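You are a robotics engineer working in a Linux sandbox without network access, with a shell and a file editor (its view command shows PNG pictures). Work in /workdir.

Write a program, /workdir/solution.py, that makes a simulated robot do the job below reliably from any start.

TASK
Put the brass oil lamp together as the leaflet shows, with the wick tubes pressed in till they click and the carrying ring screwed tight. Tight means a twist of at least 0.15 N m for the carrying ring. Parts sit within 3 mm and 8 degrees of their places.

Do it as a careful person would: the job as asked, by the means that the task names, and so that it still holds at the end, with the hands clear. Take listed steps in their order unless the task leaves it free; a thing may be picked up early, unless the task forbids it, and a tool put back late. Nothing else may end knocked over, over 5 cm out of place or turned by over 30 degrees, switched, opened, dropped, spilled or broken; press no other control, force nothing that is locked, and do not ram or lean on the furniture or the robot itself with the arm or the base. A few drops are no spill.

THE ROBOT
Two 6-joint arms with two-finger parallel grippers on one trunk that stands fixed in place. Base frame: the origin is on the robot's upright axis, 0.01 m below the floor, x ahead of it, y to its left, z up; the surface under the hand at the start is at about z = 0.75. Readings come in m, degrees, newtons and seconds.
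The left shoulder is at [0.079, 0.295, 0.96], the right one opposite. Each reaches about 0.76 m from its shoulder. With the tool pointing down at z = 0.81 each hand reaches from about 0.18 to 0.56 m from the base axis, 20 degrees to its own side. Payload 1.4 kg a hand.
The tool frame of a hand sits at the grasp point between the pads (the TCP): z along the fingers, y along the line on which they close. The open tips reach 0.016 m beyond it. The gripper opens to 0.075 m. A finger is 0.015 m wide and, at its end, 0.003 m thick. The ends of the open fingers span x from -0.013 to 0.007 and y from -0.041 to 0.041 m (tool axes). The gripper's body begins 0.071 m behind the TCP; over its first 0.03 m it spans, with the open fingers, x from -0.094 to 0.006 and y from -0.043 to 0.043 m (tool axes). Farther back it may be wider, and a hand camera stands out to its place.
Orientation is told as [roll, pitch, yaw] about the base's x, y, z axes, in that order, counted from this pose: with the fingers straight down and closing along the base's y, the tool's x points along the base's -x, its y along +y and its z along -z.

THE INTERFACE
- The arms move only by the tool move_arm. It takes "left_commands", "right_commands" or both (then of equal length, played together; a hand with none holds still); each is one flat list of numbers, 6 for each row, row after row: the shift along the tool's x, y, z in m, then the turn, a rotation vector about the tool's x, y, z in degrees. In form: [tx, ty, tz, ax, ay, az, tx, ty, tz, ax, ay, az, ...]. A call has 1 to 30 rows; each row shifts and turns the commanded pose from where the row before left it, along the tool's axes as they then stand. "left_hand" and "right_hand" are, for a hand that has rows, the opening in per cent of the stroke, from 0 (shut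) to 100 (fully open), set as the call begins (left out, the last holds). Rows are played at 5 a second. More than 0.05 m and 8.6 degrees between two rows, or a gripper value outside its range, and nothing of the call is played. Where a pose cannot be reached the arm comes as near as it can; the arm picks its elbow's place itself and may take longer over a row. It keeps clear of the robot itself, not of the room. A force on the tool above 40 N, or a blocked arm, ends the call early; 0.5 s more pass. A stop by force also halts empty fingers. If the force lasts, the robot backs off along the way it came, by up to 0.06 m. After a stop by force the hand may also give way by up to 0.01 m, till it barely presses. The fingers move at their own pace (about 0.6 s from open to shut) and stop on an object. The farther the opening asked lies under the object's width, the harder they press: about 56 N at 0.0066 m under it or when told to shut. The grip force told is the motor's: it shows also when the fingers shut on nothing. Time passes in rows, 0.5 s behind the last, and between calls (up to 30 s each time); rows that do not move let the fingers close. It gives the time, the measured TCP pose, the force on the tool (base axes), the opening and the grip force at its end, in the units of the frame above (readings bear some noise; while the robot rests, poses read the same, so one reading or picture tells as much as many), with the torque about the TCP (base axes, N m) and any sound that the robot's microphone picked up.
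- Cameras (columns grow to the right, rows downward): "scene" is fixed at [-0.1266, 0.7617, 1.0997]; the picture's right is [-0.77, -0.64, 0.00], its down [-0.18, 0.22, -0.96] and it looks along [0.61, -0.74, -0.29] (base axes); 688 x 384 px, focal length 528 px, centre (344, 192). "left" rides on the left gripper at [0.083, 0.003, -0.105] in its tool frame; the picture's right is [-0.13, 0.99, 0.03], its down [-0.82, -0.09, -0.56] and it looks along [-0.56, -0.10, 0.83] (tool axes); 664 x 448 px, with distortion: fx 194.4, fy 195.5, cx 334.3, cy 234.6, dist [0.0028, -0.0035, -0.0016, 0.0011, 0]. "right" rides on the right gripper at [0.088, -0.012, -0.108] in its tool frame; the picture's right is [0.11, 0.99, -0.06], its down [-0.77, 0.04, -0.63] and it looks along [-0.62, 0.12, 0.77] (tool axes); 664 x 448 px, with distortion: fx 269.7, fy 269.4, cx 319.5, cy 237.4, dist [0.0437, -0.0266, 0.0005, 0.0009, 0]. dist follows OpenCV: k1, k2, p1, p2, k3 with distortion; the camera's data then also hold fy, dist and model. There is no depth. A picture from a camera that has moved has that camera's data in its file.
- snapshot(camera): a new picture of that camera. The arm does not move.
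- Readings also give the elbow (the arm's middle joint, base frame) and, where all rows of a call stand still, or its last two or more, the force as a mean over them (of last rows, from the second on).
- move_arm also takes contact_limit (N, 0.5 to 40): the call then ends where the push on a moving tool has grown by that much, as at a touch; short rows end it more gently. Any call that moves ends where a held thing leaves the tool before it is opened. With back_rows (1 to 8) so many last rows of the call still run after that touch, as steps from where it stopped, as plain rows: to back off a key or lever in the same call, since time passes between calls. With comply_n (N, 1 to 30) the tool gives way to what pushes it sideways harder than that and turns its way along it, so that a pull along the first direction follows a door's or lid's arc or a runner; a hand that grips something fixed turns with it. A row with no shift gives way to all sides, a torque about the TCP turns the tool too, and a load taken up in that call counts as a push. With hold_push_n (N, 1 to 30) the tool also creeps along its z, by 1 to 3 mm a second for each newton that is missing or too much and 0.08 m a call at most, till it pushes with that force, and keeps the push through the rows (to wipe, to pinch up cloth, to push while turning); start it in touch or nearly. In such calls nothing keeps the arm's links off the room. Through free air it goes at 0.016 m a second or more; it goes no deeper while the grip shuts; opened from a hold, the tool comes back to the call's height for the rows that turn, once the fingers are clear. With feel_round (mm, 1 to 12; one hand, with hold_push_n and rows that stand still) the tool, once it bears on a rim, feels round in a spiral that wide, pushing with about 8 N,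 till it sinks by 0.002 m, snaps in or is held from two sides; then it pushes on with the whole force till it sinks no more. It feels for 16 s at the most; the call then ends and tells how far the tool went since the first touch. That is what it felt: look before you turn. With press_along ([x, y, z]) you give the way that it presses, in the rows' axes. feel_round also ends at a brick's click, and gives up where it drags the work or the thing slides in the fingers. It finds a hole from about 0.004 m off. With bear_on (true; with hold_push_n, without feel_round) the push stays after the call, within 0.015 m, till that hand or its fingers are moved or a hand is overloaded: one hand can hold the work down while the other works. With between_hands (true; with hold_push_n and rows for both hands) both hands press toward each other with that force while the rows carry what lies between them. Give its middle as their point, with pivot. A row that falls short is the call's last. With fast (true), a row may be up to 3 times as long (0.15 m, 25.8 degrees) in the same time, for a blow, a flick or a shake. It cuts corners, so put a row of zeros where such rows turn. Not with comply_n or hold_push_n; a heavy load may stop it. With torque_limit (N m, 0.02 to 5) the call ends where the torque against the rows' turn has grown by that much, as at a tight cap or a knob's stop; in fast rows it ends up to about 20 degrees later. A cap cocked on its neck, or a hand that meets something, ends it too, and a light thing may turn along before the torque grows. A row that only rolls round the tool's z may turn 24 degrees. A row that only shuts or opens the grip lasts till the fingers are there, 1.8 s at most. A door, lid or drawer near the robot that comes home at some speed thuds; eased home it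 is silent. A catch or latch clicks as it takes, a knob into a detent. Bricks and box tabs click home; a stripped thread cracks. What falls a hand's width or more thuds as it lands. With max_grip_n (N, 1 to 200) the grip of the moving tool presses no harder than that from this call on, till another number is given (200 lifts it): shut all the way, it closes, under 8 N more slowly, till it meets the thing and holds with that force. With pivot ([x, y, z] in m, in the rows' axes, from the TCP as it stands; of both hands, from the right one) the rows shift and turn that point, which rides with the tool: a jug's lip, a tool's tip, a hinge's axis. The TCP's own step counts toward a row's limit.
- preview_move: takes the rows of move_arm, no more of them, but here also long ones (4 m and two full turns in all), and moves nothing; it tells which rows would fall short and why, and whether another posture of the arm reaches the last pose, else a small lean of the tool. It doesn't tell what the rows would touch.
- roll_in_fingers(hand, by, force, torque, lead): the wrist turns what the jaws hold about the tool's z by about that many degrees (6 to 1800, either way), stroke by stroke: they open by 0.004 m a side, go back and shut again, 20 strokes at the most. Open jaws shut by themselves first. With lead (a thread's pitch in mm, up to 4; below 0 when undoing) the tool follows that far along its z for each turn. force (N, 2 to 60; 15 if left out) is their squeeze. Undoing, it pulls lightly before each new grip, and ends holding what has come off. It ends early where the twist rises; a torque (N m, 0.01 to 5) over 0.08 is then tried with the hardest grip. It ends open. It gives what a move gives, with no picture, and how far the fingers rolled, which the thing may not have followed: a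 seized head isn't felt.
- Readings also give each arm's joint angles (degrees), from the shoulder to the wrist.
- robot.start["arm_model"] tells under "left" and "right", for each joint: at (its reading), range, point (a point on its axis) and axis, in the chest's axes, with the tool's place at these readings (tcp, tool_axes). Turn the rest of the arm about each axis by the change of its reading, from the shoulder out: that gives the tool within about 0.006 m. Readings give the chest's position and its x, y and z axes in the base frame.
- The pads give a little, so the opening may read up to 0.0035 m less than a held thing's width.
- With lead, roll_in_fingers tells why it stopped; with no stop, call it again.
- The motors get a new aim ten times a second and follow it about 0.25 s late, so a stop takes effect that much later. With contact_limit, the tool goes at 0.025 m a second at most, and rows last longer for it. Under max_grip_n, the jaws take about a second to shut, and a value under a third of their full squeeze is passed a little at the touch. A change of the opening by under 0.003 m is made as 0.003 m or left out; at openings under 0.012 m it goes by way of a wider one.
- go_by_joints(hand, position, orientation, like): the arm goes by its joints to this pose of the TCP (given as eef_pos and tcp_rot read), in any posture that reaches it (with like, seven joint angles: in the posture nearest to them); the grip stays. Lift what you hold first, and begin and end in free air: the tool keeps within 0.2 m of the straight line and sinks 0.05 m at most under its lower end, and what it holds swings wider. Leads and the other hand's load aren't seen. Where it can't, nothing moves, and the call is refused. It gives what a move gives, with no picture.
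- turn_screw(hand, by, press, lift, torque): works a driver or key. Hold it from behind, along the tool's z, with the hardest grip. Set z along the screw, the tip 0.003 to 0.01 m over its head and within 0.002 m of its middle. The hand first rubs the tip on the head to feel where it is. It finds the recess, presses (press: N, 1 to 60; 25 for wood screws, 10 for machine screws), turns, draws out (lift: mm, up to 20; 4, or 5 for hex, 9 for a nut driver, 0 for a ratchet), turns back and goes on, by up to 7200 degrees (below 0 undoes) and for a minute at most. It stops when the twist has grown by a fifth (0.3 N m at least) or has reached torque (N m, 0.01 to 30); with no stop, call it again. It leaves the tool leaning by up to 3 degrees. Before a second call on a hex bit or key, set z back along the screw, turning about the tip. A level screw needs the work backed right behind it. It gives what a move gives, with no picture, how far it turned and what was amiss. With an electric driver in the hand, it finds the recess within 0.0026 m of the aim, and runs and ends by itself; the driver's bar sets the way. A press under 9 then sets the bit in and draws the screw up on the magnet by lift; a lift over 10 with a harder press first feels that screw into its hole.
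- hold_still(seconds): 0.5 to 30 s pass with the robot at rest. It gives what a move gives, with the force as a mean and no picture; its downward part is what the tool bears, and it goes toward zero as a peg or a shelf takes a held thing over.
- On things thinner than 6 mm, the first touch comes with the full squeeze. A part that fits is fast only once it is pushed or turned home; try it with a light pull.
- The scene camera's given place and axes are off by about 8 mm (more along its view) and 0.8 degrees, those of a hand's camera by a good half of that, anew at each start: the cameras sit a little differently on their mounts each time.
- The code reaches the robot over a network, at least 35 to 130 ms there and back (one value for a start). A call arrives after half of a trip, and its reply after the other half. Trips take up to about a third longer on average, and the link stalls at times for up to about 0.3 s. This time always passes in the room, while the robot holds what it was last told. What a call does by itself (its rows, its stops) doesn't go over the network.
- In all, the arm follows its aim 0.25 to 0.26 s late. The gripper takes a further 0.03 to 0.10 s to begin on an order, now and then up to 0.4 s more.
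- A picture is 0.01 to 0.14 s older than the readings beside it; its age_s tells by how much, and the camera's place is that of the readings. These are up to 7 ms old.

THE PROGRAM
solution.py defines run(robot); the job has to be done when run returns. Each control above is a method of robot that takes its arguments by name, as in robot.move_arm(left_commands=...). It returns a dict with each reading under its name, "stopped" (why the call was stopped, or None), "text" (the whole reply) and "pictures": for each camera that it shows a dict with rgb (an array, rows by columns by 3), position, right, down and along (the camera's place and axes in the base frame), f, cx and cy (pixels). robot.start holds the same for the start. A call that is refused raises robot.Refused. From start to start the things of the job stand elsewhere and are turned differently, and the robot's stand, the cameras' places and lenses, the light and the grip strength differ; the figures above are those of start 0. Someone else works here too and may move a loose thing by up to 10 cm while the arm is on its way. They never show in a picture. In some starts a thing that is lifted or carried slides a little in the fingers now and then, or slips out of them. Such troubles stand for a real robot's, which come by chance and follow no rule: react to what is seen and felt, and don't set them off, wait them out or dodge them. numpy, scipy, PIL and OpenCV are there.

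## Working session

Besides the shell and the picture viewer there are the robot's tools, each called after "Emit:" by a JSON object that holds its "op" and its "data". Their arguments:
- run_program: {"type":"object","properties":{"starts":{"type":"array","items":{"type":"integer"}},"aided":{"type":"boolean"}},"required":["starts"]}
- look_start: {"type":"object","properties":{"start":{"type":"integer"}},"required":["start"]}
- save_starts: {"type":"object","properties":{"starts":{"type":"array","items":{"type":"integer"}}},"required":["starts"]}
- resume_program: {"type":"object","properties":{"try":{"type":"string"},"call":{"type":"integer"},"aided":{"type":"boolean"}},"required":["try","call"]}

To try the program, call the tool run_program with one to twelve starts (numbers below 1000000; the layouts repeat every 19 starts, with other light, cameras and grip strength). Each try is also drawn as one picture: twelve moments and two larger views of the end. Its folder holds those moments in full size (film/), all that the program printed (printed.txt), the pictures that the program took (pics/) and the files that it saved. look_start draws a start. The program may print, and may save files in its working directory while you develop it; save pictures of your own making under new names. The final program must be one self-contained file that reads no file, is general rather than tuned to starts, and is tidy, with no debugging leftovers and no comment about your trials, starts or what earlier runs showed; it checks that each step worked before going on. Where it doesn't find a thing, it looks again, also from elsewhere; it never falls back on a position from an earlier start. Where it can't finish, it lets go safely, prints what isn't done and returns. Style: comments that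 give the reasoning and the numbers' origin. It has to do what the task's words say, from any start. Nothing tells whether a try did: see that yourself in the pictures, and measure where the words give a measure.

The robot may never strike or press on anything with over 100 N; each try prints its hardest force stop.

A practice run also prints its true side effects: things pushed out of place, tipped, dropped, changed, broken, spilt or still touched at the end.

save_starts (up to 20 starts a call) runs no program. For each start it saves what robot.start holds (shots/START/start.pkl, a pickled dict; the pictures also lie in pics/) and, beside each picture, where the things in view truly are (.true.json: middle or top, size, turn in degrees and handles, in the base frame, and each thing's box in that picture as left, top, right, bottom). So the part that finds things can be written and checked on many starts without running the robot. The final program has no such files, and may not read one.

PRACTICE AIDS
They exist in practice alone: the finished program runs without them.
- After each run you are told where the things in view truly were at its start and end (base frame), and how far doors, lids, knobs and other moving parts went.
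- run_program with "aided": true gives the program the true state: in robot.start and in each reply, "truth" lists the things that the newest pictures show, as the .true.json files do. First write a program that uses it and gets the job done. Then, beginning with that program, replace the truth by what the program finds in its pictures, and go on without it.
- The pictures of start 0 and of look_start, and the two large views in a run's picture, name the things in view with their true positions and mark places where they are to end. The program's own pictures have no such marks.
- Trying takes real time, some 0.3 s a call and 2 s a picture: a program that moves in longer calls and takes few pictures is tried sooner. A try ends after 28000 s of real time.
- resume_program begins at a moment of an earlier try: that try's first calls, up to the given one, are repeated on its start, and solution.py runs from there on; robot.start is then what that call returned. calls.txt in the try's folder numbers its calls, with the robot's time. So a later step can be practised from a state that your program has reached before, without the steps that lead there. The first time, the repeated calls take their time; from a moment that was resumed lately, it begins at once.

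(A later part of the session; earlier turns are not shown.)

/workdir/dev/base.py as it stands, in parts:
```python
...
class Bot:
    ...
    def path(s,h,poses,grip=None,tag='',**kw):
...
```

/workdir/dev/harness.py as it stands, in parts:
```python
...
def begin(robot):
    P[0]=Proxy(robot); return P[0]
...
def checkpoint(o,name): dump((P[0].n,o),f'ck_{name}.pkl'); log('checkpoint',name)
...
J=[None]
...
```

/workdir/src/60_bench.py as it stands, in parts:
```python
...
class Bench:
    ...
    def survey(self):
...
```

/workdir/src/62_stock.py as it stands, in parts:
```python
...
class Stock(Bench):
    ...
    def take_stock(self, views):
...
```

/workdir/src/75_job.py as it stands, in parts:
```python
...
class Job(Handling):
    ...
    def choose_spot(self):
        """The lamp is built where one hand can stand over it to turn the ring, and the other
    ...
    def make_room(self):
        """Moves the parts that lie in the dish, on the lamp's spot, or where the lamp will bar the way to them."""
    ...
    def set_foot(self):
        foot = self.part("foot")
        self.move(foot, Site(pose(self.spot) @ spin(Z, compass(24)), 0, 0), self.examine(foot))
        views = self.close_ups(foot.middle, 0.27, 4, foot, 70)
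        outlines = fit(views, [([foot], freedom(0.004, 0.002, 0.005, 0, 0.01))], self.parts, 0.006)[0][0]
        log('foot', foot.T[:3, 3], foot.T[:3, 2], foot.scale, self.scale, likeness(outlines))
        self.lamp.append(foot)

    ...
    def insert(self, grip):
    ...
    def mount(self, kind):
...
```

```bash
cd /workdir && cat src/30_view.py src/50_fitting.py src/60_bench.py src/62_stock.py
```

```text
# ---------------------------------------------------------------- pictures

def picture_pose(picture):
    u, _, v = np.linalg.svd(np.array([picture[k] for k in ("right", "down", "along")], float).T)
    return pose(picture["position"], u @ v)


def sample(image, pixels):
    """The image's values at any array of pixel positions."""
    flat = np.float32(np.clip(pixels, -9, 2000)).reshape(-1, 2)
    padded = np.resize(flat, (len(flat) // 1024 + 1, 1024, 2))
    values = cv2.remap(image, padded, None, cv2.INTER_LINEAR, borderMode=cv2.BORDER_REPLICATE)
    return np.float32(values.reshape(-1, *image.shape[2:])[:len(flat)]).reshape(pixels.shape[:-1] + image.shape[2:])


class View:
    """One picture and the true pose T of its camera (x right, y down, z along)."""

    def __init__(self, picture, arm=None, q=None, slack=None, opening=STROKE):
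        self.rgb = np.ascontiguousarray(picture["rgb"], np.uint8)
        self.focal = np.array([picture["f"], picture.get("fy", picture["f"])], float)
        self.centre = np.array([picture["cx"], picture["cy"]]) - 0.5   # told from the pixels' corner
        self.dist = np.array(picture.get("dist", np.zeros(5)), float)
        self.size = np.array(self.rgb.shape[1::-1])
        self.arm, self.q, self.slack, self.opening = arm, q, slack, opening
        self.T = arm.camera_model(q, slack)[0] if arm else picture_pose(picture)
        self.bearings = self.descriptors = self.blur = None
        self.hiders = []   # other pieces of the robot, each with its pose

    @property
    def place(self):
        return self.T[:3, 3]

    @property
    def tool(self):
        return self.T @ inv(self.arm.camera_mount())

    @property
    def hands(self):
        return hand_solids(self.tool, self.opening) + self.hiders

    def classify(self):
        """Tells brass and bare table (0 to 255) by their hues against the table's own, which
        takes out the camera's cast. Brass, even where it mirrors the table, lacks blue; wood
        does too, but only by 0.55 of what it has in red."""
        smooth = cv2.GaussianBlur(self.rgb, (0, 0), 0.6)
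        r, g, b = cv2.split(np.log((smooth + np.float32(4)) / np.float32(self.arm.table_colour + 4)))
        red, yellow = r - g, g - b
        brass = np.clip((yellow - 0.55 * np.maximum(red, 0) - 0.08) / 0.12, 0, 1)
        bare = np.clip(np.minimum(np.minimum(0.15 - red, 0.14 - np.abs(yellow)), 0.12 - 0.2 * g) / 0.06, 0, 1)
        # A white gleam is brass too if brass surrounds it.
        count, gleams = cv2.connectedComponents(np.uint8((g > 0.6) & (brass < 0.9)))
        around = cv2.dilate(np.uint16(gleams), np.ones((3, 3), np.uint8))[gleams == 0]
        share = np.bincount(around, brass[gleams == 0], count) / (np.bincount(around, minlength=count) + 1)
        brass[(share > 0.45)[gleams] & (gleams > 0)] = 1
        self.colour, self.bare = np.dstack([smooth, np.uint8(255 * brass)]), np.uint8(255 * bare)

    def panned(self, pixels):
        view = copy.copy(self)
        view.centre = self.centre + pixels
        return view

    def pixels(self, local):
        """Pixels of points in the camera's axes. What is behind it lands far outside."""
        n = local[..., :2] / np.maximum(local[..., 2:], 1e-4)
        k1, k2, p1, p2, _ = self.dist
        inner = n / np.maximum(1, norm(n, axis=-1, keepdims=True) / self.corner())
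        x, y = inner[..., 0], inner[..., 1]
        r2 = x * x + y * y
        skew = np.stack([2 * p1 * x * y + p2 * (r2 + 2 * x * x), p1 * (r2 + 2 * y * y) + 2 * p2 * x * y], -1)
        return (n * (1 + k1 * r2 + k2 * r2 * r2)[..., None] + skew) * self.focal + self.centre

    def corner(self):
        """The distortion's formula holds out to the picture's corners only."""
        return 0.55 * np.hypot(*self.size) / self.focal[0]

    def project(self, points):
        return self.pixels((np.asarray(points, float) - self.place) @ self.T[:3, :3])

    def inside(self, pixels, margin=2):
        return np.all((pixels >= margin) & (pixels <= self.size - 1 - margin), -1)

    def local_rays(self, pixels):
        local = np.ones(np.shape(pixels)[:-1] + (3,))
        local[..., :2] = (pixels - self.centre) / self.focal
        for _ in range(8):
            local[..., :2] += (pixels - self.pixels(local)) / self.focal
        return unit(local)

    def rays(self, pixels):
        return self.local_rays(pixels) @ self.T[:3, :3].T

    def at_height(self, pixels, z):
        rays = self.rays(pixels)
        return self.place + rays * (z - self.place[2]) / np.minimum(rays[..., 2:], -1e-3)

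    def shadow(self, solids, grow=0):
        """Which pixels these solids, each with its pose, cover."""
        mask = np.zeros(self.rgb.shape[:2], np.uint8)
        for solid, T in solids:
            for lump in solid.lumps:
                local = apply(inv(self.T) @ T, lump)
                if local[:, 2].min() > 0.005:
                    cv2.fillConvexPoly(mask, cv2.convexHull(np.int32(16 * self.pixels(local))), 1, shift=4)
        return cv2.dilate(mask, np.ones((2 * grow + 1,) * 2, np.uint8)) > 0

    def own_hand(self, grow):
        return self.shadow(self.hands, grow)

    def find_features(self):
        sift = cv2.SIFT_create(900, contrastThreshold=0.015, enable_precise_upscale=True)
        points, found = sift.detectAndCompute(self.rgb, np.uint8(~self.own_hand(8)))
        found = np.zeros((0, 128), np.float32) if found is None else found
        self.descriptors = np.sqrt(found / np.maximum(found.sum(1, keepdims=True), 1))
        self.bearings = self.local_rays(np.reshape([p.pt for p in points], (-1, 2)))
        # A feature is placed to a quarter of a pixel plus a twentieth of its size.
        self.blur = np.array([0.25 + 0.05 * p.size for p in points]) / self.focal[0]
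# ---------------------------------------------------------------- fitting
# A thing's pose is the one at which its shape's edges fall on edges in the pictures.

class Outline:
    """The edges of a thing that a view should show, and the picture's edges near them."""

    STEP = 0.5   # pixels between the samples across an edge
    TONES = np.array([[1 / 3, 1 / 3, 1 / 3], [1, 0, -1], [1, -1, 0]])   # hue counts more than gleam

    def __init__(self, view, thing, solids, reach, focus=None):
        shape, T = thing.shape, thing.T
        eye = apply(inv(T), view.place)
        distance = norm(view.place - (thing.middle if focus is None else focus))
        edges = shape.edges(eye, max(2 * distance / view.focal[0], shape.radius / 40 * (focus is None)))
        near = slice(None) if focus is None else norm(apply(T, edges[0]) - focus, axis=1) < 0.06
        points, along, outward, rim = (values[near] for values in edges)
        probes = points + 0.1 * MM * outward
        hit = shape.first_hit(eye, probes)
        seen = (hit > 1 - 0.5 * MM / distance) & view.inside(view.project(apply(T, points)), 4)
        for solid, U in solids + view.hands:
            if U is not T and seen.any():
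                local = inv(U) @ T
                seen[seen] = solid.first_hit(apply(local, eye), apply(local, probes[seen])) > 1 - 1.5 * MM / distance
        self.view, self.points, self.outer = view, apply(T, points[seen]), (np.isinf(hit) & rim)[seen]
        self.pixels = view.project(self.points)
        slope = np.stack([view.project(self.points + 1e-5 * axis) - self.pixels for axis in np.eye(3)], -1) / 1e-5
        tangent = np.einsum("nia,na->ni", slope, along[seen] @ T[:3, :3].T)
        self.normal = unit(tangent[:, ::-1] * (1, -1))
        across = cross(along[seen], points[seen] - eye)
        across *= np.sign((across * outward[seen]).sum(1))[:, None]
        self.by_shift = np.einsum("ni,nia->na", self.normal, slope)
        flip = np.where((self.by_shift * (across @ T[:3, :3].T)).sum(1) < 0, -1, 1)[:, None]
        self.normal, self.by_shift = self.normal * flip, self.by_shift * flip
        self.find_edges(reach)

    def find_edges(self, reach):
        """Each peak of the change in colour is a candidate: the likelier, the stronger it is
        and, on the outer outline, the more it looks like the end of brass."""
        steps = np.arange(-np.ceil(reach) - 3, np.ceil(reach) + 3.1, self.STEP)
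        spots = self.pixels[:, None] + self.normal[:, None] * steps[:, None]
        aside = self.normal[:, None, ::-1] * (0.7, -0.7)
        colour = (sample(self.view.colour, spots + aside) + sample(self.view.colour, spots - aside)) / 2
        tones, brass = colour[..., :3] @ self.TONES.T, colour[..., 3] / 255
        change = norm(tones[:, 4:-2] - tones[:, 2:-4], axis=2)
        before, here, after = change[:, :-2], change[:, 1:-1], change[:, 2:]
        peak = (here > before) & (here >= after)
        drop = np.clip(brass[:, :-8] - brass[:, 8:], 0, 1)
        merit = peak * here ** 2 / (here ** 2 + 9 ** 2) * np.where(self.outer[:, None], 0.25 + 0.75 * drop, 0.3)
        offsets = steps[4:-4] + self.STEP * peak * (before - after) / (2 * (before + after - 2 * here) - 1e-9)
        best = np.argsort(-merit, 1)[:, :6]
        self.offsets, self.merit = np.take_along_axis(offsets, best, 1), np.take_along_axis(merit, best, 1)
        # Shapes are true to about 0.3 mm.
        width = np.hypot(0.7, 0.3 * MM * norm(self.by_shift, axis=1, keepdims=True))
        self.support = (self.merit * np.exp(-0.5 * (self.offsets / width) ** 2)).max(1)[self.outer]


def freedom(shift=0.0, lift=0.0, tilt=0.0, yaw=0.0, size=0.0):
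    """Columns by which a thing may typically be off: three shifts, three turns, and its size."""
    return np.diag([shift, shift, lift, tilt, tilt, yaw, size])


def fit(views, groups, others=(), start=0.004, focus=None):
    """Moves groups of things to where the views show them.

    A group is a list of things that move as one, and its freedom. start is how far off edges
    may be at first.
    Each view may itself be a little off, which cancels between things that it shows together.
    Returns for each group its outlines, and the covariance of its middle's step."""
    solids = lambda: [(t.body, t.T) for t in dict.fromkeys([*others, *(t for things, _ in groups for t in things)])]
    first = np.cumsum([2 * len(views)] + [play.shape[1] for _, play in groups])
    state, middles = np.zeros(first[-1]), [things[0].middle if focus is None else focus for things, _ in groups]
    ranges = np.array([norm(view.place - middles[0]) for view in views])
    zoom = np.array([view.focal[0] for view in views]) / ranges
    wobble = zoom * np.hypot(0.5 * MM, 0.002 * ranges)
    for share in (1, 0.5, 0.2, 0):
        outlines, rows = [[] for _ in groups], []
        for (g, (things, play)), (v, view) in itertools.product(enumerate(groups), enumerate(views)):
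            slack = 0.6 * max(1, start * zoom[v] / 0.6) ** share
            view = view.panned(state[2 * v:2 * v + 2] * wobble[v])
            for thing in things:
                outline = Outline(view, thing, solids(), 2 * slack, focus)
                A = np.zeros((len(outline.points), len(state)))
                A[:, 2 * v:2 * v + 2] = outline.normal * wobble[v]
                lever, pull = outline.points - middles[g], outline.by_shift
                A[:, first[g]:first[g + 1]] = np.c_[pull, cross(lever, pull), (lever * pull).sum(1)] @ play
                outlines[g].append(outline)
                rows.append((A, outline.offsets, outline.merit, np.full((len(A), 1), slack)))
        A, offsets, merit, slack = (np.vstack(column) for column in zip(*rows))
        change = np.zeros(len(state))
        for tighter in (1, 0.85, 0.7, 0.6, 0.5, 0.5):
            width = np.maximum(0.6, slack * tighter)
            miss = offsets - (A @ change)[:, None]
            weight = merit * np.exp(-0.5 * (miss / width) ** 2)
            # Neighbouring samples share their faults, so each counts for a quarter.
            weight /= (0.15 + weight.sum(1, keepdims=True)) * 4 * width ** 2
            hessian = A.T * weight.sum(1) @ A + np.eye(len(state))
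            change += np.linalg.solve(hessian, A.T @ (weight * miss).sum(1) - state - change)
        state += change
        for g, (things, play) in enumerate(groups):
            step = play @ change[first[g]:first[g + 1]]
            for thing in things:
                T = turned(thing.T, step[3:6], middles[g])
                thing.T = shifted(T, step[:3] + step[6] * (T[:3, 3] - middles[g]))
                thing.scale = round(thing.scale + step[6], 3)
            middles[g] = middles[g] + step[:3]
    doubt = np.linalg.inv(hessian)
    return [(found, play @ doubt[a:b, a:b] @ play.T)
            for found, (_, play), a, b in zip(outlines, groups, first, first[1:])]
# ------------------------------------------------------------------- bench

# Postures (degrees) that turn every joint widely while the camera sweeps the table from high up.
SURVEY = rad([(-22, -21, 106, 81, 73, 3), (-26, 35, 51, 65, 64, -72), (-11, 33, 54, 78, 95, -74),
              (29, 38, 51, 84, 123, -62), (41, 30, 50, 78, 89, -57), (15, 19, 84, 76, 124, -80),
              (-8, -9, 122, 14, 113, -93), (27, 7, 97, 62, 133, -46), (59, -1, 116, 23, 136, -60),
              (65, -25, 110, 81, 123, 52), (33, 31, 57, 71, 72, 88), (48, 19, 74, 83, 124, 92),
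              (9, -3, 110, 24, 62, 96), (-2, -8, 119, 45, 48, 79), (-34, 21, 76, 83, 55, 37)])
SIGHT = unit([-0.36, 0, 0.93])   # in tool axes: the middle of what the fingers leave free of the picture


def strain(arm, q):
    """How much postures are to be avoided: near a joint's end, a straight elbow or a leaning back."""
    q = np.nan_to_num(q)
    spare = np.stack([arm.leeway(q) - 0.2, q[..., 2] - rad(50), q[..., 1] + rad(25)], -1)
    return (np.minimum(spare, 0) ** 2).sum(-1) / 0.2 ** 2


class Bench:
    """What is known of the table and the parts on it, and the looking that keeps it true."""

    def __init__(self, rig):
        self.rig, self.arms = rig, rig.arms
        self.parts, self.lamp, self.doubted = [], [], []
        self.table, self.scale = None, 0.98

    def survey(self):
        views = []
        for arm in self.arms:
            arm.glide(shifted(arm.tool, Z * max(0.005, 1.01 - arm.tool[2, 3])), rest=0)
            arm.follow(arm.sweep(arm.q, PARK))
        for arm in self.arms:
            for q in [*SURVEY, PARK]:
                arm.follow(arm.sweep(arm.q, q), rest=3)
                views.append(self.rig.look(arm))
        self.rig.landmarks = Landmarks(views, True)
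        return views

    def level(self, views):
        """Tilts the frame so that the parts that rest on the table are equally high."""
        bases = np.array([[*part.middle[:2], part.lowest] for part in self.parts if part.kind not in ("shield", "ring")])
        centre, weight = np.median(bases, 0), np.ones(len(bases))
        A, heights = np.c_[(bases - centre)[:, :2], weight], bases[:, 2] - centre[2]
        for width in (4, 3, 2, 1, 1):
            plane = np.linalg.solve(A.T * weight @ A + np.diag([0.01, 0.01, 0]), A.T * weight @ heights)
            weight = 1 / (1 + ((A @ plane - heights) / (width * MM)) ** 2) ** 2
        log('level', deg(plane[:2]), ((A @ plane - heights) / MM).round(1))
        level = turned(np.eye(4), swing(unit(np.r_[-plane[:2], 1]), Z), centre)
        for arm in self.arms:
            arm.level = level @ arm.level
        for view in views:
            view.T = level @ view.T
        for part in self.parts:
            part.T = shifted(part.T, apply(level, part.T[:3, 3]) - part.T[:3, 3])
        self.rig.landmarks.points = apply(level, self.rig.landmarks.points)
        self.table.z = centre[2] + plane[2]

    def part(self, kind):
        return next(part for part in self.parts if part.kind == kind)

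    def loose(self):
        return [part for part in self.parts if part not in self.lamp + [arm.held for arm in self.arms]]

    def space(self, arm, without=(), alone=False, extra=()):
        points = [self.table.points, STAND.surface] + [p.surface for p in (*self.parts, *extra) if p not in (arm.held, *without)]
        load = thinned(apply(arm.held.in_hand, arm.held.shape.surface), 0.008) if arm.held else None
        return Space(arm, np.vstack(points), self.table.z, load, PARK if alone else self.rig.other(arm).q)

    def travel(self, arm, q, opening=None):
        if not self.space(arm).travel(q, opening):
            raise Failed(f"no free way for the {arm.name} arm")

    def park(self, arm):
        if norm(arm.q - PARK) > 0.1:
            self.travel(arm, PARK)

    def viewpoints(self, arm, point, distance, views, hiders, slant):
        """Postures from which to look at a point: first those that add most to the other views
        and are no farther from straight above it than slant (degrees)."""
        toward, lean, roll, far = grid(compass(18), rad([-15, 0, 15, 30, 45, 60]), rad([-100, -50, 0, 50, 100]), (1, 1.2, 1.5)).T
        eye = arm.camera_mount()[:3, 3]
        T = hand_pose(point, toward, lean, roll) @ pose(-eye - np.outer(far * distance, SIGHT))
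        T = T[arm.leeway(arm.inverse(T)) > -0.1]
        q, eyes = arm.joints_for(T, 3), apply(T, eye)

        def knowledge(places):
            rays = (places - point) / distance
            square = (rays ** 2).sum(-1)[..., None, None]
            return (np.eye(3) - rays[..., None] * rays[..., None, :] / square) / square
        known = sum((knowledge(view.place) for view in views), 0.03 * np.eye(3))
        cost = strain(arm, q) + 0.8 * norm((q - arm.q) * JOINT_COST, axis=1) - np.log(np.linalg.det(known + knowledge(eyes)))
        cost += (np.maximum(0, deg(np.arccos(unit(eyes - point)[:, 2])) - slant) / 15) ** 2
        for view in views:
            cost += 2 * (unit(eyes - point) @ unit(view.place - point) > 0.9)
        for solid, U in hiders:
            cost += 3 * (solid.first_hit(apply(inv(U), point), apply(inv(U), eyes), 2 * MM) < 1)
        order = np.argsort(cost)
        return q[order[arm.leeway(q[order]) > 0.05]]

    def face(self, arm, point, distance, views, hiders, slant):
        """Brings a camera to the best viewpoint that it can get to; tells whether there was one."""
        space = self.space(arm)
        for batch in np.array_split(self.viewpoints(arm, point, distance, views, hiders, slant), 12):
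            free = batch[space.clearance(batch, STROKE) > 0.018] if len(batch) else []
            if any(space.travel(q, STROKE) for q in free[:3]):
                return True
        return False

    def look(self, arm):
        """Takes a picture, and notes the loose parts in whose place it shows bare table."""
        view = self.rig.look(arm)
        bare = view.bare * ~view.own_hand(4)
        for part in self.loose():
            pixels = view.project(apply(part.T, picked(part.shape.layer(-1.5 * MM), 60)))
            if norm(view.place - part.middle) < 0.45 and np.mean(view.inside(pixels) * sample(bare, pixels)) > 200:
                self.doubted.append(part)
        return view

    def close_ups(self, point, distance, count, subject=None, slant=48):
        """Views of a point from several sides, by the nearer hand."""
        arm, views = self.arms[int(point[1] < 0)], []
        hiders = [(part.body, part.T) for part in self.parts if part is not subject] + [(STAND, np.eye(4))]
        hiders = [(solid, T) for solid, T in hiders if solid.depth(apply(inv(T), point)) < -3 * MM]
        self.park(self.rig.other(arm))
        for _ in range(count):
            if self.face(arm, point, distance, views, hiders, slant):
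                views.append(self.look(arm))
        if len(views) < 2:
            raise Failed("no room to look from")
        return views
# ------------------------------------------------------------------- stock

class Stock(Bench):
    """Finds the parts, and finds them again when they are no longer where they were."""

    def missing(self):
        return list((Counter(PARTS) - Counter(part.kind for part in self.parts)).elements())

    def add(self, thing):
        if thing:
            log('found', thing.kind, thing.middle.round(3), round(thing.score, 2), 'z', round((thing.lowest - self.table.z) / MM, 1))
            self.parts.append(thing)
            self.table.leave_out(thing)
        return thing

    def evidence(self, views, centre, reach, height):
        centre = np.r_[centre[:2], self.table.z]
        return Evidence(views, centre - (*reach, 0.008), centre + (*reach, height), self.table.holds)

    def take_stock(self, views):
        learn_table_colours(views)
        self.table = Table(views)
        evidence = self.evidence(views, (0.525, 0), (0.425, 0.85), 0.09)
        self.find_large(views, evidence, False)
        self.level(views)
        barren = []
        self.find_small(evidence, barren, self.table.specks())
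        self.level([])
        self.look_into_dish(0.35)
        self.hunt(barren[0].middle if barren else np.array([0.4, 0.2]))

    def find_large(self, views, evidence, odd):
        for kind in self.missing():
            if kind not in SMALL:
                thing = self.add(find_part(views, evidence, [kind], self.parts, self.scale, self.table.z, odd, 0.3 if odd else 0.2))
                if thing and kind == "foot":   # all parts share one size, which the largest tells best
                    fit(best_views(views, thing.middle, 14), [([thing], freedom(0.003, 0.003, 0.01, 0, 0.03))])
                    self.scale = thing.scale

    def find_small(self, evidence, barren, specks=()):
        """Looks closely wherever brass is left over, then at any other speck on the table.
        Places that turn out empty are added to barren."""
        def allowed(places):   # on the table or a holder, and not the leaflet's print
            height, cell = places[..., 2] - self.table.z, self.table.cell(places)
            return (-0.003 < height) & (height < np.minimum(0.02 + self.table.heights[cell], self.table.margin[cell]))

        while set(self.missing()) & set(SMALL) and len(barren) < 30:
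            evidence.explain(self.parts + barren)
            places = [p for p in specks if all(norm(p - t.middle) > t.shape.radius for t in self.parts + barren)]
            place = next((p for p in (evidence.densest(allowed), *places) if p is not None), None)
            if place is None:
                return
            views = self.close_ups(place, 0.18, 3)
            near = self.evidence(views, place, (0.035, 0.035), 0.06)
            thing = find_part(views, near, SMALL, self.parts, self.scale, self.table.z, False, 0.33)
            if not (thing and allowed(thing.middle) and self.add(thing)):
                barren.append(Thing("ball", pose(place - 0.014 * Z), 1.3))

    def look_into_dish(self, least):
        if "cap" in self.missing() and "dish" not in self.missing():
            dish = self.part("dish")
            views = self.close_ups(dish.middle, 0.21, 6, dish, 30)
            fit(views, [([dish], freedom(0.003, 0.002, 0.005))], self.parts)
            while "cap" in self.missing():
                merit, cap = search_dish(views, dish, "cap", [part for part in self.parts if part.kind in SMALL])
                cap.score = merit
                if not self.add(cap if merit > least else None):
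                    return

    def hunt(self, last):
        """Looks for what is missing: round the place where it last was, then all over the table."""
        barren, places = [], grid((0.3, 0.55), np.linspace(-0.48, 0.48, 5))
        for place in [last[:2], *places[np.argsort(norm(places - last[:2], axis=1))]]:
            if not self.missing():
                return
            log('hunt', self.missing(), place)
            views = self.close_ups(np.r_[place, self.table.z], 0.28, 5)
            evidence = self.evidence(views, place, (0.2, 0.2), 0.09)
            self.find_large(views, evidence, True)
            self.find_small(evidence, barren)
        self.look_into_dish(0.3)
```

```bash
cd /workdir && cat dev/harness.py dev/rect.py dev/ed.py dev/mod.py lg sh
```

```text
import mod; from sol import *; import sys, sol, pickle, time, traceback, os
class Proxy:
    def __init__(s,robot,n=0): s._r=robot; s.n=n; s.start=robot.start; s.Refused=robot.Refused; s.last=robot.start; s.truth=robot.start.get('truth'); s.f=open('replies.pkl','ab')
    def __getattr__(s,name):
        f=getattr(s._r,name)
        def g(**k):
            r=f(**k); s.n+=1
            if 'left_eef_pos' in r: s.last=r
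            if r.get('truth'): s.truth=r['truth']
            pickle.dump((s.n,name,k,{a:b for a,b in r.items() if a!='pictures'}),s.f); s.f.flush()
            odd={a:b for a,b in r.items() if not a.startswith(('left_','right_','chest','time_s','text','pictures','truth','arm_model','taken','left joints allow','right joints allow')) and b is not None}
            if odd: log('   ',name,odd)
            return r
        return g
P=[None]
def log(*a):
    p=P[0]
    with open('log.txt','a') as f: print('%d %.0fs'%(p.n,p.last['time_s']) if p else '',*a,file=f)
sol.log=log
def begin(robot):
    P[0]=Proxy(robot); return P[0]
class Pick(pickle.Pickler):
    def persistent_id(s,o): return 'robot' if isinstance(o,Proxy) else None
class Unpick(pickle.Unpickler):
    def persistent_load(s,i): return P[0]
def dump(o,name):
    with open(name,'wb') as f: Pick(f).dump(o)
sol.dump=dump
def load(name): return Unpick(open(name,'rb')).load()
def checkpoint(o,name): dump((P[0].n,o),f'ck_{name}.pkl'); log('checkpoint',name)
def resume(robot,path):
    begin(robot); n,o=load('/workdir/runs/'+path); P[0].n=n; return o
def replies(p):
    R=[];f=open(p,'rb')
    try:
        while 1: R.append(pickle.load(f))
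    except EOFError: return R
import glob
def cal(s):
    return load(sorted(glob.glob(f'/workdir/runs/*_start{s}/ck_cal.pkl'))[-1])[1]
STARTS=(0,2,3,5,10,11,14,15,16,17,18)
def stock(s):
    return load(sorted(glob.glob(f'/workdir/runs/*_start{s}/ck_stock.pkl'))[-1])[1]
def job(robot,path):
    j=resume(robot,path); j.__class__=Job; j.rig.robot=P[0]; J[0]=j; return j
J=[None]
def guarded(f):
    def run(robot):
        try: f(robot)
        except Exception as e:
            log('CRASH',repr(e),[f'{os.path.basename(x.filename)}:{x.lineno}' for x in traceback.extract_tb(e.__traceback__)])
            if J[0]: checkpoint(J[0],'crash')
    return run
from harness import *; from sheet import sheet
def rect(v,O,U,W,ur,wr,res=0.2,step=10,gamma=1.,lines=True,polys=()):
    """picture v on the plane O+u*U+w*W (mm ranges), w upward"""
    u=np.arange(ur[0],ur[1],res); w=np.arange(wr[1],wr[0],-res)
    P=O+u[None,:,None]*U*MM+w[:,None,None]*W*MM
    px=v.project(P).astype(np.float32)
    im=cv2.remap(v.rgb[...,::-1],px[...,0],px[...,1],cv2.INTER_CUBIC)
    im=np.uint8(255*(im/255.)**gamma); o=im.copy()
    for k in range(int(np.ceil(ur[0]/step))*step,int(ur[1])+1,step):
        x=int(round((k-ur[0])/res)); cv2.line(o,(x,0),(x,len(w) if lines else 8),(255,255,0) if k else (0,0,255),1)
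    for k in range(int(np.ceil(wr[0]/step))*step,int(wr[1])+1,step):
        y=int(round((wr[1]-k)/res)); cv2.line(o,(0,y),(len(u) if lines else 8,y),(255,255,0) if k else (0,0,255),1)
    im=cv2.addWeighted(im,.65,o,.35,0)
    for k in range(int(np.ceil(ur[0]/step))*step,int(ur[1])+1,step): cv2.putText(im,str(k),(int((k-ur[0])/res)+1,10),0,.33,(255,0,255),1)
    for k in range(int(np.ceil(wr[0]/step))*step,int(wr[1])+1,step): cv2.putText(im,str(k),(0,int((wr[1]-k)/res)-1),0,.33,(255,0,255),1)
    for p in polys:
        p=np.array(p,float); cv2.polylines(im,[np.int32(np.c_[(p[:,0]-ur[0])/res,(wr[1]-p[:,1])/res]*16)],False,(255,0,255),1,cv2.LINE_AA,4)
    return im
def side(v,p,ur,wr,res,**k):
    d=p-v.place; return rect(v,p,unit(np.cross(d,Z)),Z,ur,wr,res,**k)
def overlay(v,things,size=470,pad=1.25,gamma=.7,centre=None,half=None):
    c=v.project(things[0].middle if centre is None else centre); px=v.project(apply(things[0].T,things[0].shape.corners))
    if centre is None: c=(px.min(0)+px.max(0))/2
    h=half*v.focal[0]/norm(v.place-centre) if half else max(12,min(330,np.ptp(px,axis=0).max()/2*pad)); k=size/2/h
    M=np.array([[-k,0,size/2+k*c[0]],[0,-k,size/2+k*c[1]]])
    im=cv2.warpAffine(v.rgb[...,::-1],M,(size,size),flags=cv2.INTER_CUBIC); im=np.uint8(255*(im/255.)**gamma)
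    for t in things:
        o=Outline(v,t,[(x.body,x.T) for x in things],1,centre)
        for p,out in zip(o.pixels@M[:,:2].T+M[:,2],o.outer): cv2.circle(im,tuple(np.int32(p*16)),10,(255,0,255) if out else (255,255,0),-1,cv2.LINE_AA,4)
    return im
def draw(v,things,k=1.4,mask=False):
    im=cv2.resize(v.rgb[...,::-1] if not mask else np.dstack([v.colour[...,0]//2,v.bare//3,v.colour[...,3]]),None,fx=k,fy=k,interpolation=cv2.INTER_CUBIC)
    for t in things:
        for p in Outline(v,t,[(x.shape,x.T) for x in things],1).pixels: cv2.circle(im,tuple(np.int32(((p+.5)*k-.5)*16)),8,(255,255,0),-1,cv2.LINE_AA,4)
    return im[::-1,::-1]
def show(views,things,size=300,**k):
    pad=max(1.3,.028/things[0].shape.radius)
    sheet([overlay(v,things,size,pad,**k) for v in views],len(views),'show_%04d_%s.png'%(P[0].n if P[0] else 0,things[0].kind))
sol.show=show
def crop(v,p,half,size,mask=False):
    c=v.project(p); h=half*v.focal[0]/norm(v.place-p); k=size/2/h
    M=np.array([[-k,0,size/2+k*c[0]],[0,-k,size/2+k*c[1]]])
    im=np.dstack([0*v.bare,v.bare//2,v.colour[...,3]]) if mask else np.uint8(255*(v.rgb[...,::-1]/255)**.7)
    return cv2.warpAffine(im,M,(size,size),flags=cv2.INTER_CUBIC)
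def sub(path,a,b,n=1):
    path=find(path); s=open(path).read(); assert a in s,(path,a); open(path,'w').write(s.replace(a,b) if n==0 else s.replace(a,b,n))
def find(p):
    import glob
    return glob.glob(f'/workdir/src/{p}_*.py')[0] if isinstance(p,int) else p
def between(path,a,b,new):
    path=find(path); s=open(path).read(); i=s.index(a); j=s.index(b,i+1) if b else len(s); open(path,'w').write(s[:i]+new+s[j:])
"""Loads src/*.py into one module, as the built solution would be."""
import glob, sys, types, os
os.environ.setdefault('OPENBLAS_NUM_THREADS','1')
m=types.ModuleType('sol'); sys.modules['sol']=m
for f in sorted(glob.glob('/workdir/src/*.py')): exec(compile(open(f).read(),f,'exec'),m.__dict__)
m.np.set_printoptions(precision=4,suppress=True,linewidth=170); m.cv2.setNumThreads(1)
#!/bin/bash
d=$(ls -d /workdir/runs/*/ | tail -1); n=$(basename $d | grep -vE "guesses|densest" | cut -c1-3)
for x in /workdir/runs/${n}_*; do echo "== $x"; tail -n ${1:-60} $x/log.txt | grep -vE "guesses|densest" | cut -c1-${2:-260}; done
#!/usr/bin/env python
"""sh [run] [from] [to] [scale]: sheet of show_*.png"""
import sys,glob,cv2,os; sys.path.insert(0,'/workdir/dev'); from sheet import sheet
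a=sys.argv[1:]+[None]*4
d=sorted(glob.glob('/workdir/runs/*'+(a[0] or '').strip('.')+'*'))[-1]; ims=[];L=[]
for f in sorted(glob.glob(d+'/show_*.png')):
    n=int(os.path.basename(f)[5:9])
    if int(a[1] or 0)<=n<=int(a[2] or 1e6):
        im=cv2.imread(f); h=len(im)
        for k in range(im.shape[1]//h): ims.append(im[:,k*h:k*h+h]); L.append(n)
k=float(a[3] or 1); sheet(ims,min(len(ims),int(5/k)),'/workdir/tmp/s.png',k,L); print(d,len(ims))
```

```bash
cd /workdir && cat src/53_table.py src/55_search.py
```

```text
# ------------------------------------------------------------------- table

def learn_table_colours(views):
    """Each camera's colour of the table, which fills most of the space before the robot."""
    spots = grid(np.arange(0.36, 0.56, 0.01), np.arange(-0.45, 0.45, 0.01), [0.75])
    for arm in dict.fromkeys(view.arm for view in views):
        colours = []
        for view in (v for v in views if v.arm is arm):
            pixels = view.project(spots)
            pixels = pixels[view.inside(pixels) & (sample(np.uint8(view.own_hand(6)), pixels) == 0)]
            colours.append(sample(view.rgb, pixels))
        arm.table_colour = np.median(np.vstack(colours), 0)
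    for view in views:
        view.classify()


class Table:
    """The table top, and how high anything other than the lamp's parts stands on it."""

    CELL = 0.005
    XS, YS = np.arange(0.1, 0.95, CELL), np.arange(-0.85, 0.85, CELL)   # as far as the arms reach
    TALL = 0.1

    def __init__(self, views):
        self.views = views
        self.masks = [np.dstack([v.bare, np.uint8(~v.own_hand(6))]) for v in views]
        self.spots = grid(self.XS, self.YS)
        # At the top's height the views agree best on where its edges are (things on it add 5 mm).
        heights = np.arange(0.71, 0.781, 0.005)
        votes = [self.votes(np.c_[self.spots[::7], np.full(len(self.spots[::7]), z)]) for z in heights]
        self.z = heights[np.argmin([np.sum(bare * (seen - bare) / (seen + 1)) for bare, seen in votes])] - 0.005
        self.carve()

    def votes(self, points):
        """How many views show bare table at each point, and how many show the point at all."""
        bare, seen = np.zeros((2, len(points)))
        for view, mask in zip(self.views, self.masks):
            pixels = view.project(points)
            inside = view.inside(pixels)
            value, free = sample(mask, pixels[inside]).T
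            bare[inside] += free * value / 255
            seen[inside] += free
        return bare, seen

    def carve(self):
        """A spot is taken up from the table to the height at which the table shows behind it."""
        heights, taken = np.zeros(len(self.spots)), np.arange(len(self.spots))
        for height in np.arange(0.002, self.TALL + 0.004, 0.004):
            bare, seen = self.votes(np.c_[self.spots[taken], np.full(len(taken), self.z + height)])
            taken = taken[bare < 0.6 + 0.1 * seen]
            heights[taken] = height + 0.002
        heights = heights.reshape(len(self.XS), -1)
        labels, _ = ndimage.label(ndimage.binary_opening(heights == 0, iterations=3))
        bare = np.argwhere(labels == np.argmax(np.bincount(labels[labels > 0])))
        corners = cv2.boxPoints(cv2.minAreaRect(np.float32(bare[:, ::-1])))
        top = cv2.fillConvexPoly(np.zeros(heights.shape, np.uint8), np.int32(corners.round()), 1)
        top = ndimage.binary_erosion(top, iterations=1)
        tall = ndimage.binary_opening(heights >= self.TALL, iterations=3) | ~top
        self.margin = ndimage.distance_transform_edt(~tall) * self.CELL
        # The only tall thing on the table is the leaflet, which leans back by 30 degrees.
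        heights[tall] = np.minimum(0.28, 0.02 + 2 * ndimage.distance_transform_edt(tall) * self.CELL)[tall]
        # Beyond the far and side edges there may be walls; between table and robot there is air.
        near = np.vstack([corners, [(self.cell((0, y))[1], 0) for y in (-0.6, 0.6)]])
        room = cv2.fillConvexPoly(np.zeros(heights.shape, np.uint8), cv2.convexHull(np.int32(near)), 1)
        heights[~top] = np.where(ndimage.binary_dilation(room, iterations=2), 0, 0.2)[~top]
        heights[top & ~tall & ~ndimage.binary_erosion(top, iterations=4)] = 0   # the edge's own blur
        # The table never shows behind the middle of something wide: that is a board, 22 mm high with its pegs.
        wide = ndimage.distance_transform_edt((heights > 0) & ~tall) * self.CELL > 0.035
        wide = ndimage.binary_dilation(wide, iterations=9)
        self.heights = np.where(tall, heights, np.minimum(heights, np.where(wide, 0.022, 0.05)))

    def leave_out(self, part):
        """Takes a known part off the map. A holder is no more than 22 mm high beside a part on it."""
        gap = cKDTree(part.surface[:, :2]).query(self.spots, distance_upper_bound=0.05)[0].reshape(self.heights.shape)
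        gap[self.margin == 0] = np.inf
        if part.lowest > self.z + 0.005:
            self.heights[(gap < 0.05) & (self.heights > 0.022)] = 0.022
        self.heights[gap < 0.009] = 0

    @property
    def points(self):
        """Points on the tops and sides of what stands on the table."""
        heights, lowest = self.heights.ravel(), ndimage.minimum_filter(self.heights, 3).ravel()
        sides = [np.c_[self.spots, np.full(len(lowest), h)][(lowest < h) & (h < heights)]
                 for h in np.arange(0.005, 0.28, 0.006)]
        return np.vstack(sides + [np.c_[self.spots, heights][heights > 0]]) + self.z * Z

    def specks(self):
        """The places of small things that stand by themselves."""
        labels, _ = ndimage.label(ndimage.binary_dilation(self.heights > 0))
        spots = [self.spots[(labels == label).ravel() & (self.heights > 0.005).ravel()] for label in range(1, labels.max() + 1)]
        return [np.r_[s.mean(0), self.z + 0.008] for s in spots if 3 <= len(s) <= 80 and self.margin[self.cell(s)].min() > 0.01]

    def cell(self, points):
        cells = np.round((np.asarray(points)[..., :2] - (self.XS[0], self.YS[0])) / self.CELL)
        return tuple(np.moveaxis(np.int32(np.clip(cells, 0, (len(self.XS) - 1, len(self.YS) - 1))), -1, 0))

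    def holds(self, points):
        return self.margin[self.cell(points)] > 0
# ----------------------------------------------------------------- finding

# Large parts are looked for first, since a small part's shape would fit into their brass too.
PARTS = ["foot", "dish", "font", "arm", "shield", "shield", "baluster", "lid", "ring", "ball"] + ["cap", "tube"] * 4
SMALL = ["ball", "cap", "tube"]                # these can be told apart from near by only
PERCHED = ("shield", "ring", "cap", "tube")   # these may be on a holder or in the dish
BRASS_UP_TO = {"foot": 0.027, "tube": 0.027}  # above are the steel rod and the wick
FOLD = {"font": 4, "arm": 2, "ring": 2, "shield": 2}   # the other parts are round
# The tilts from upright (degrees, about its x axis) at which a part can rest.
RESTS = {"baluster": (0, 88, 102, 180), "ball": (0, 90), "tube": (90, 0), "cap": (0, 90), "lid": (0, 135, 180),
         "dish": (0, 172), "font": (0, 180), "arm": (0, 85), "ring": (0, 95), "shield": (0, 94)}


def resting_poses(kind, scale, odd):
    """The ways in which a part can lie, about its middle; only the usual ones unless odd."""
    shape, poses = shape_of(kind, scale), []
    for tilt in RESTS.get(kind, (0,))[:None if odd or kind == "cap" else 1]:
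        fold = FOLD.get(kind, np.inf) if tilt % 180 == 0 else 1
        count = max(1, int(np.ceil(2 * np.pi * shape.radius / 0.007 / fold)))
        poses += list(spin(Z, compass(count) / fold) @ spin(X, rad(tilt)) @ pose(-shape.middle))
    return np.array(poses)


class Evidence:
    """For each small cell of a box, whether the views show brass there that no known thing
    accounts for (up to 1), or show that there is none (down to -1)."""

    CELL = 0.0025

    def __init__(self, views, low, high, allowed):
        self.views, self.low = views, np.asarray(low)
        self.size = 4 * np.int32(np.ceil((high - self.low) / (4 * self.CELL)))
        self.brass = [np.dstack([v.colour[..., 3], np.uint8(~v.own_hand(2))]) for v in views]
        coarse = grid(*[np.arange(0, n, 4) for n in self.size])
        coarse = coarse[allowed(self.place(coarse + 1.5))]
        grown = [np.dstack([cv2.dilate(b[..., 0], np.ones((2 * int(0.007 * self.zoom(v)) + 1,) * 2)), b[..., 1]])
                 for v, b in zip(views, self.brass)]
        coarse = coarse[self.absence(self.place(coarse + 1.5), grown) < 0.3]
        self.cells = np.int32(coarse[:, None] + grid(*[range(4)] * 3)).reshape(-1, 3)
        self.cells = self.cells[self.absence(self.place(self.cells), self.brass) < 0.6]
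        self.value = 1 - 2 * self.absence(self.place(self.cells), self.brass) / 0.6

    def place(self, cells):
        return self.low + (cells + 0.5) * self.CELL

    def zoom(self, view):
        nearest = np.clip(view.place, self.low, self.low + self.size * self.CELL)
        return view.focal[0] / max(0.12, norm(view.place - nearest))

    def absence(self, points, images):
        """The share of the views that show no brass at each point; nearer ones count more."""
        self.pixels = [np.float32(view.project(points)) for view in self.views]
        weights, brass = np.zeros((2, len(self.views), len(points)), np.float32)
        for k, (view, image, pixels) in enumerate(zip(self.views, images, self.pixels)):
            brass[k], free = sample(image, pixels).T
            weights[k] = free * view.inside(pixels) / (0.02 + ((points - view.place) ** 2).sum(1))
        self.shares = weights / (weights.sum(0) + 1e-9) * brass / 255
        return np.where((weights > 0).sum(0) >= 2, 1 - self.shares.sum(0), 1)

    def explain(self, things):
        """Leaves out the brass that these things account for."""
        left = sum(share * (1 - sample(np.uint8(view.shadow([(t.shape, t.T) for t in things], 1)), pixels))
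                   for view, pixels, share in zip(self.views, self.pixels, self.shares))
        self.fresh = np.minimum(self.value, 4 * left - 0.8)
        self.field = np.full(self.size, -1, np.float32)
        self.field[tuple(self.cells.T)] = self.fresh

    def candidates(self, kind, scale, odd, floor):
        """Poses in which a part is filled by it and not surrounded by it: pairs of merit and thing."""
        shape, found = shape_of(kind, scale), []
        core = shape.layer(-1.5 * MM)
        core, halo = picked(core[core[:, 2] < BRASS_UP_TO.get(kind, 1)], 160), picked(shape.layer(6 * MM), 80)
        key = core[np.argmin(norm(core - core.mean(0), axis=1))]
        seeds = self.cells[self.fresh > -0.2]
        for T in resting_poses(kind, scale, odd):
            inner, outer = (np.int32(np.round((points - key) @ T[:3, :3].T / self.CELL)) for points in (core, halo))
            lowest = self.place(seeds)[:, 2] + ((shape.corners - key) @ T[2, :3]).min() - floor
            places = seeds[(lowest > -0.007) & (lowest < (0.03 if odd or kind in PERCHED else 0.007))]
            for step, kept in ((16, 4000), (4, 1000)):
                places = places[np.argsort(-self.cover(places[:, None] + inner[::step]))[:kept]]
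            merit = self.cover(places[:, None] + inner) - 0.5 * self.cover(places[:, None] + outer)
            for _ in range(4 if len(places) else 0):
                best = places[np.argmax(merit)]
                found.append((merit.max(), Thing(kind, shifted(T, self.place(best) - apply(T, key)), scale)))
                merit[norm(places - best, axis=1) * self.CELL < shape.radius] = -9
        return found

    def densest(self, allowed):
        """Where most of the brass that is left lies together; None if there is hardly any."""
        places = self.place(self.cells)
        mass = ndimage.uniform_filter(np.maximum(self.field + 0.6, 0), 5)[tuple(self.cells.T)] * allowed(places)
        log('   densest', round(float(mass.max(initial=0)), 2))
        return places[mass.argmax()] if mass.max(initial=0) > 0.2 else None

    def cover(self, cells):
        return self.field.ravel()[np.ravel_multi_index(np.moveaxis(cells, -1, 0), self.size, mode="clip")].mean(-1)


def best_views(views, point, count):
    """The views that show a point largest."""
    def zoom(view):
        free = all(np.isinf(solid.first_hit(apply(inv(T), view.place), apply(inv(T), [point])))
                   for solid, T in view.hands)
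        return free * view.inside(view.project(point), 8) * view.focal[0] / norm(view.place - point)
    return sorted(views, key=zoom)[-count:]


def likeness(outlines):
    """How well outlines lie on edges of brass: about 0.8 if they are right, 0.1 by chance."""
    support = np.concatenate([outline.support for outline in outlines])
    return support.sum() / (len(support) + 5)


def whiteness(views, point):
    """How clearly (0 to 1) a point shows as a wick does: twice as bright as the table, and not yellow."""
    colours = np.array([sample(v.rgb, v.project([point]))[0] / v.arm.table_colour for v in views])
    _, g, b = np.log(colours + 0.05).T
    return np.mean(np.sort(np.clip(np.minimum(b - 0.15, 0.3 - g + b) / 0.2, 0, 1))[len(views) // 3:])


def best_fitting(guesses, views, others, play, start=0.003):
    """Fits each guess, and returns the best likeness with its thing."""
    scores = [likeness(fit(views, [([guess], play)], others, start)[0][0]) for guess in guesses]
    log('    guesses', guesses[0].middle.round(3), ' '.join('%s %.2f' % (g.kind[:1], s) + ('/%.1f' % whiteness(views, g.at(0, 0, 30.5)) if g.kind == 'tube' else '') for g, s in zip(guesses, scores)))
    scores = [score + (0.2 * whiteness(views, guess.at(0, 0, 30.5)) - 0.05 if guess.kind == "tube" else 0)
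              for score, guess in zip(scores, guesses)]
    return max(scores), guesses[np.argmax(scores)]


def distinct(guesses):
    """Leaves out the guesses that are turned almost like an earlier one."""
    kept = []
    for guess in guesses:
        if all(norm(guess.T[:3, :3] - other.T[:3, :3]) * guess.shape.radius > 0.014 for other in kept):
            kept.append(guess)
    return kept


def find_part(views, evidence, kinds, known, scale, floor, odd, least):
    """The best match for one of these kinds in the brass that is left; None if none is good."""
    evidence.explain(known)
    ranked = [pair for kind in kinds for pair in evidence.candidates(kind, scale, odd, floor)]
    guesses = [guess for _, guess in sorted(ranked, key=lambda pair: -pair[0])]
    best, found = least, None
    for _ in range(4):
        if guesses and best < least + 0.2:
            place, radius = guesses[0].middle, min(guesses[0].shape.radius, 0.03)
            here = [guess for guess in guesses if norm(guess.middle - place) < radius]
            guesses = [guess for guess in guesses if guess not in here]
            here = [guess for kind in kinds for guess in distinct([g for g in here if g.kind == kind])[:4]]
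            here += [Thing("tube", turned(g.T, np.pi * Z, g.at(0, 0, 14.5)), scale) for g in here if g.kind == "tube"][:1]
            play = freedom(0.003, 0.003, 0.01, 0.2, 0.03 * (kinds == ["foot"]))
            score, thing = best_fitting(here, best_views(views, place, 6), known, play, 0.005)
            if score > best and not any(norm(thing.middle - other.middle) < 0.011 for other in known):
                best, found = score, thing
    if found:
        found.score = best
    return found


def dish_floor(dish, points):
    """The height of the dish's inside under points in its frame."""
    return np.interp(norm(points[..., :2], axis=-1) / MM / dish.scale, *DISH_FLOOR) * MM * dish.scale


def blotches(view, dish):
    """What a view shows that a round, empty dish would not, in four layers: darkness against the
    dish to both sides, the two parts of the slope of edges, and where these can be told at all."""
    inside = view.shadow([(dish.shape, dish.T)], 1)
    free = ~(view.shadow([(Solid(dish.shape.lumps[1:]), dish.T)], 1) | view.own_hand(3))
    spots = apply(inv(dish.T), view.at_height(np.argwhere(inside)[:, ::-1], dish.at(0, 0, 14)[2]))
    rays = spots - apply(inv(dish.T), view.place)
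    for _ in range(8):
        floor = dish_floor(dish, unit(spots * (1, 1, 0)) * np.clip(norm(spots[:, :2], axis=1), 0.015, 0.045)[:, None])
        spots += 0.5 * rays * ((floor - spots[:, 2]) / rays[:, 2])[:, None]
    tones = cv2.GaussianBlur(np.float32(view.rgb), (0, 0), 0.8)
    turns = spin(Z, np.outer(np.linspace(-1, 1, 25), np.minimum(0.024 / norm(spots[:, :2], axis=1), 1.1)))
    around = sample(free * np.log(tones[..., 1] + 4), view.project((dish.T @ turns @ pose(spots))[..., :3, 3]))
    dark = view.colour[..., 3] / 255
    dark[inside] = np.clip((np.minimum(around[1:12], around[13:24]).max(0) - around[12] - 0.02) / 0.15, 0, 1)
    dark = cv2.morphologyEx(dark * free, cv2.MORPH_CLOSE, np.ones((5, 5)))   # over a cap's gleam
    slope = np.stack([cv2.Sobel(tones, -1, dx, 1 - dx, scale=1 / 8) for dx in (1, 0)], -1)
    slope = np.take_along_axis(slope, norm(slope, axis=3).argmax(2)[..., None, None], 2)[:, :, 0]
    layers = np.dstack([dark, slope / np.hypot(norm(slope, axis=2, keepdims=True), 3), free])
    return np.float32(layers * free[..., None])


def search_dish(views, dish, kind, others):
    """Tries every way for a part to rest in the dish; returns the best merit with its thing."""
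    shape, maps, found = shape_of(kind, dish.scale), [blotches(view, dish) for view in views], []
    spots = grid(*[np.arange(-48, 48.1, 1.5)] * 2, [0]) * MM
    spots = spots[np.abs(norm(spots, axis=1) - 0.031) < 0.017]
    for toward, tilt in [(0, 0), *grid(compass(8), [0.25]), *grid(compass(24), rad([57, 72, 87]))]:
        T = spin(Z, toward) @ spin(X, tilt) @ pose(-shape.middle)
        points = spots[:, None] + apply(T, thinned(shape.surface, 0.004))
        poses = dish.T @ shifted(T, spots + np.outer((dish_floor(dish, points) - points[..., 2]).max(1), Z))
        for other in others:
            poses = poses[norm(apply(poses, shape.middle) - other.middle, axis=1) > 0.021]
        core = apply(poses, picked(shape.layer(-1.5 * MM), 30))
        cover = sum(sample(layers, view.project(core)).mean(1) for view, layers in zip(views, maps))
        cover = cover[:, 0] / (cover[:, 3] + 0.5)
        poses, cover = poses[np.argsort(cover)[-150:]], np.sort(cover)[-150:]
        edge = 0
        for view, layers in zip(views, maps):
            eye = apply(inv(dish.T @ T), view.place)
            points, along, outward, rim = shape.edges(eye, 0.002)
            rim &= np.isinf(shape.first_hit(eye, points + 0.1 * MM * outward))
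            pixels = view.project(apply(poses, points[rim]))
            tangent = unit(view.project(apply(poses, points[rim] + MM * along[rim])) - pixels)
            slope = sample(layers, pixels)[..., 1:3]
            edge += (np.abs((slope[..., ::-1] * (1, -1) * tangent).sum(2)) - np.abs((slope * tangent).sum(2))).mean(1)
        merit = 0.3 * cover + edge / len(views)
        found.append((merit.max(), Thing(kind, poses[np.argmax(merit)], dish.scale)))
    return max(found, key=lambda pair: pair[0])
```

View /workdir/start0/pics/000_scene.png

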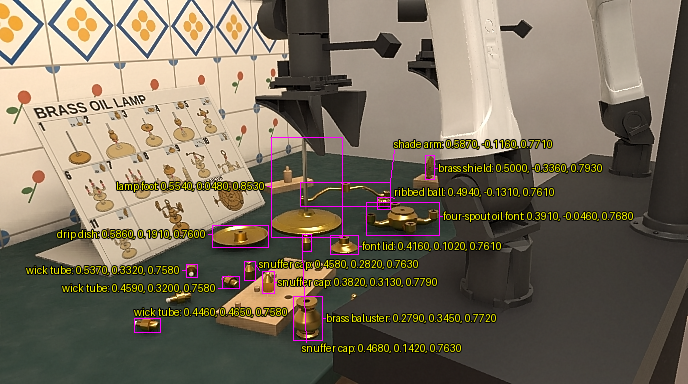

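```bash
cd /workdir && cat > solution.py <<'E'
import sys; sys.path.insert(0,'/workdir/dev')
from rect import *
@guarded
def run(robot):
    robot=begin(robot); j=J[0]=Job(Rig(robot))
    j.take_stock(j.survey()); checkpoint(j,'stock')
    j.choose_spot(); j.make_room(); checkpoint(j,'room'); j.set_foot(); checkpoint(j,'foot')
    for k,kind in enumerate(['baluster','dish','ball','font']+['tube']*4+['cap']*4+['lid','arm']):
        j.mount(kind); checkpoint(j,'%02d%s'%(k,kind))
E
df -h /workdir | tail -1; ls -la runs/025_start16/*.pkl; du -sh runs
```

```text
/dev/vda        252G  8.8G   73G  11% /
-rw-r--r-- 1 agent agent  46034407 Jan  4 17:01 runs/025_start16/ck_cal.pkl
-rw-r--r-- 1 agent agent 114527986 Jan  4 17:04 runs/025_start16/ck_stock.pkl
-rw-r--r-- 1 agent agent 131517298 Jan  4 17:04 runs/025_start16/dish.pkl
-rw-r--r-- 1 agent agent    278166 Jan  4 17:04 runs/025_start16/replies.pkl
7.1G	runs
```

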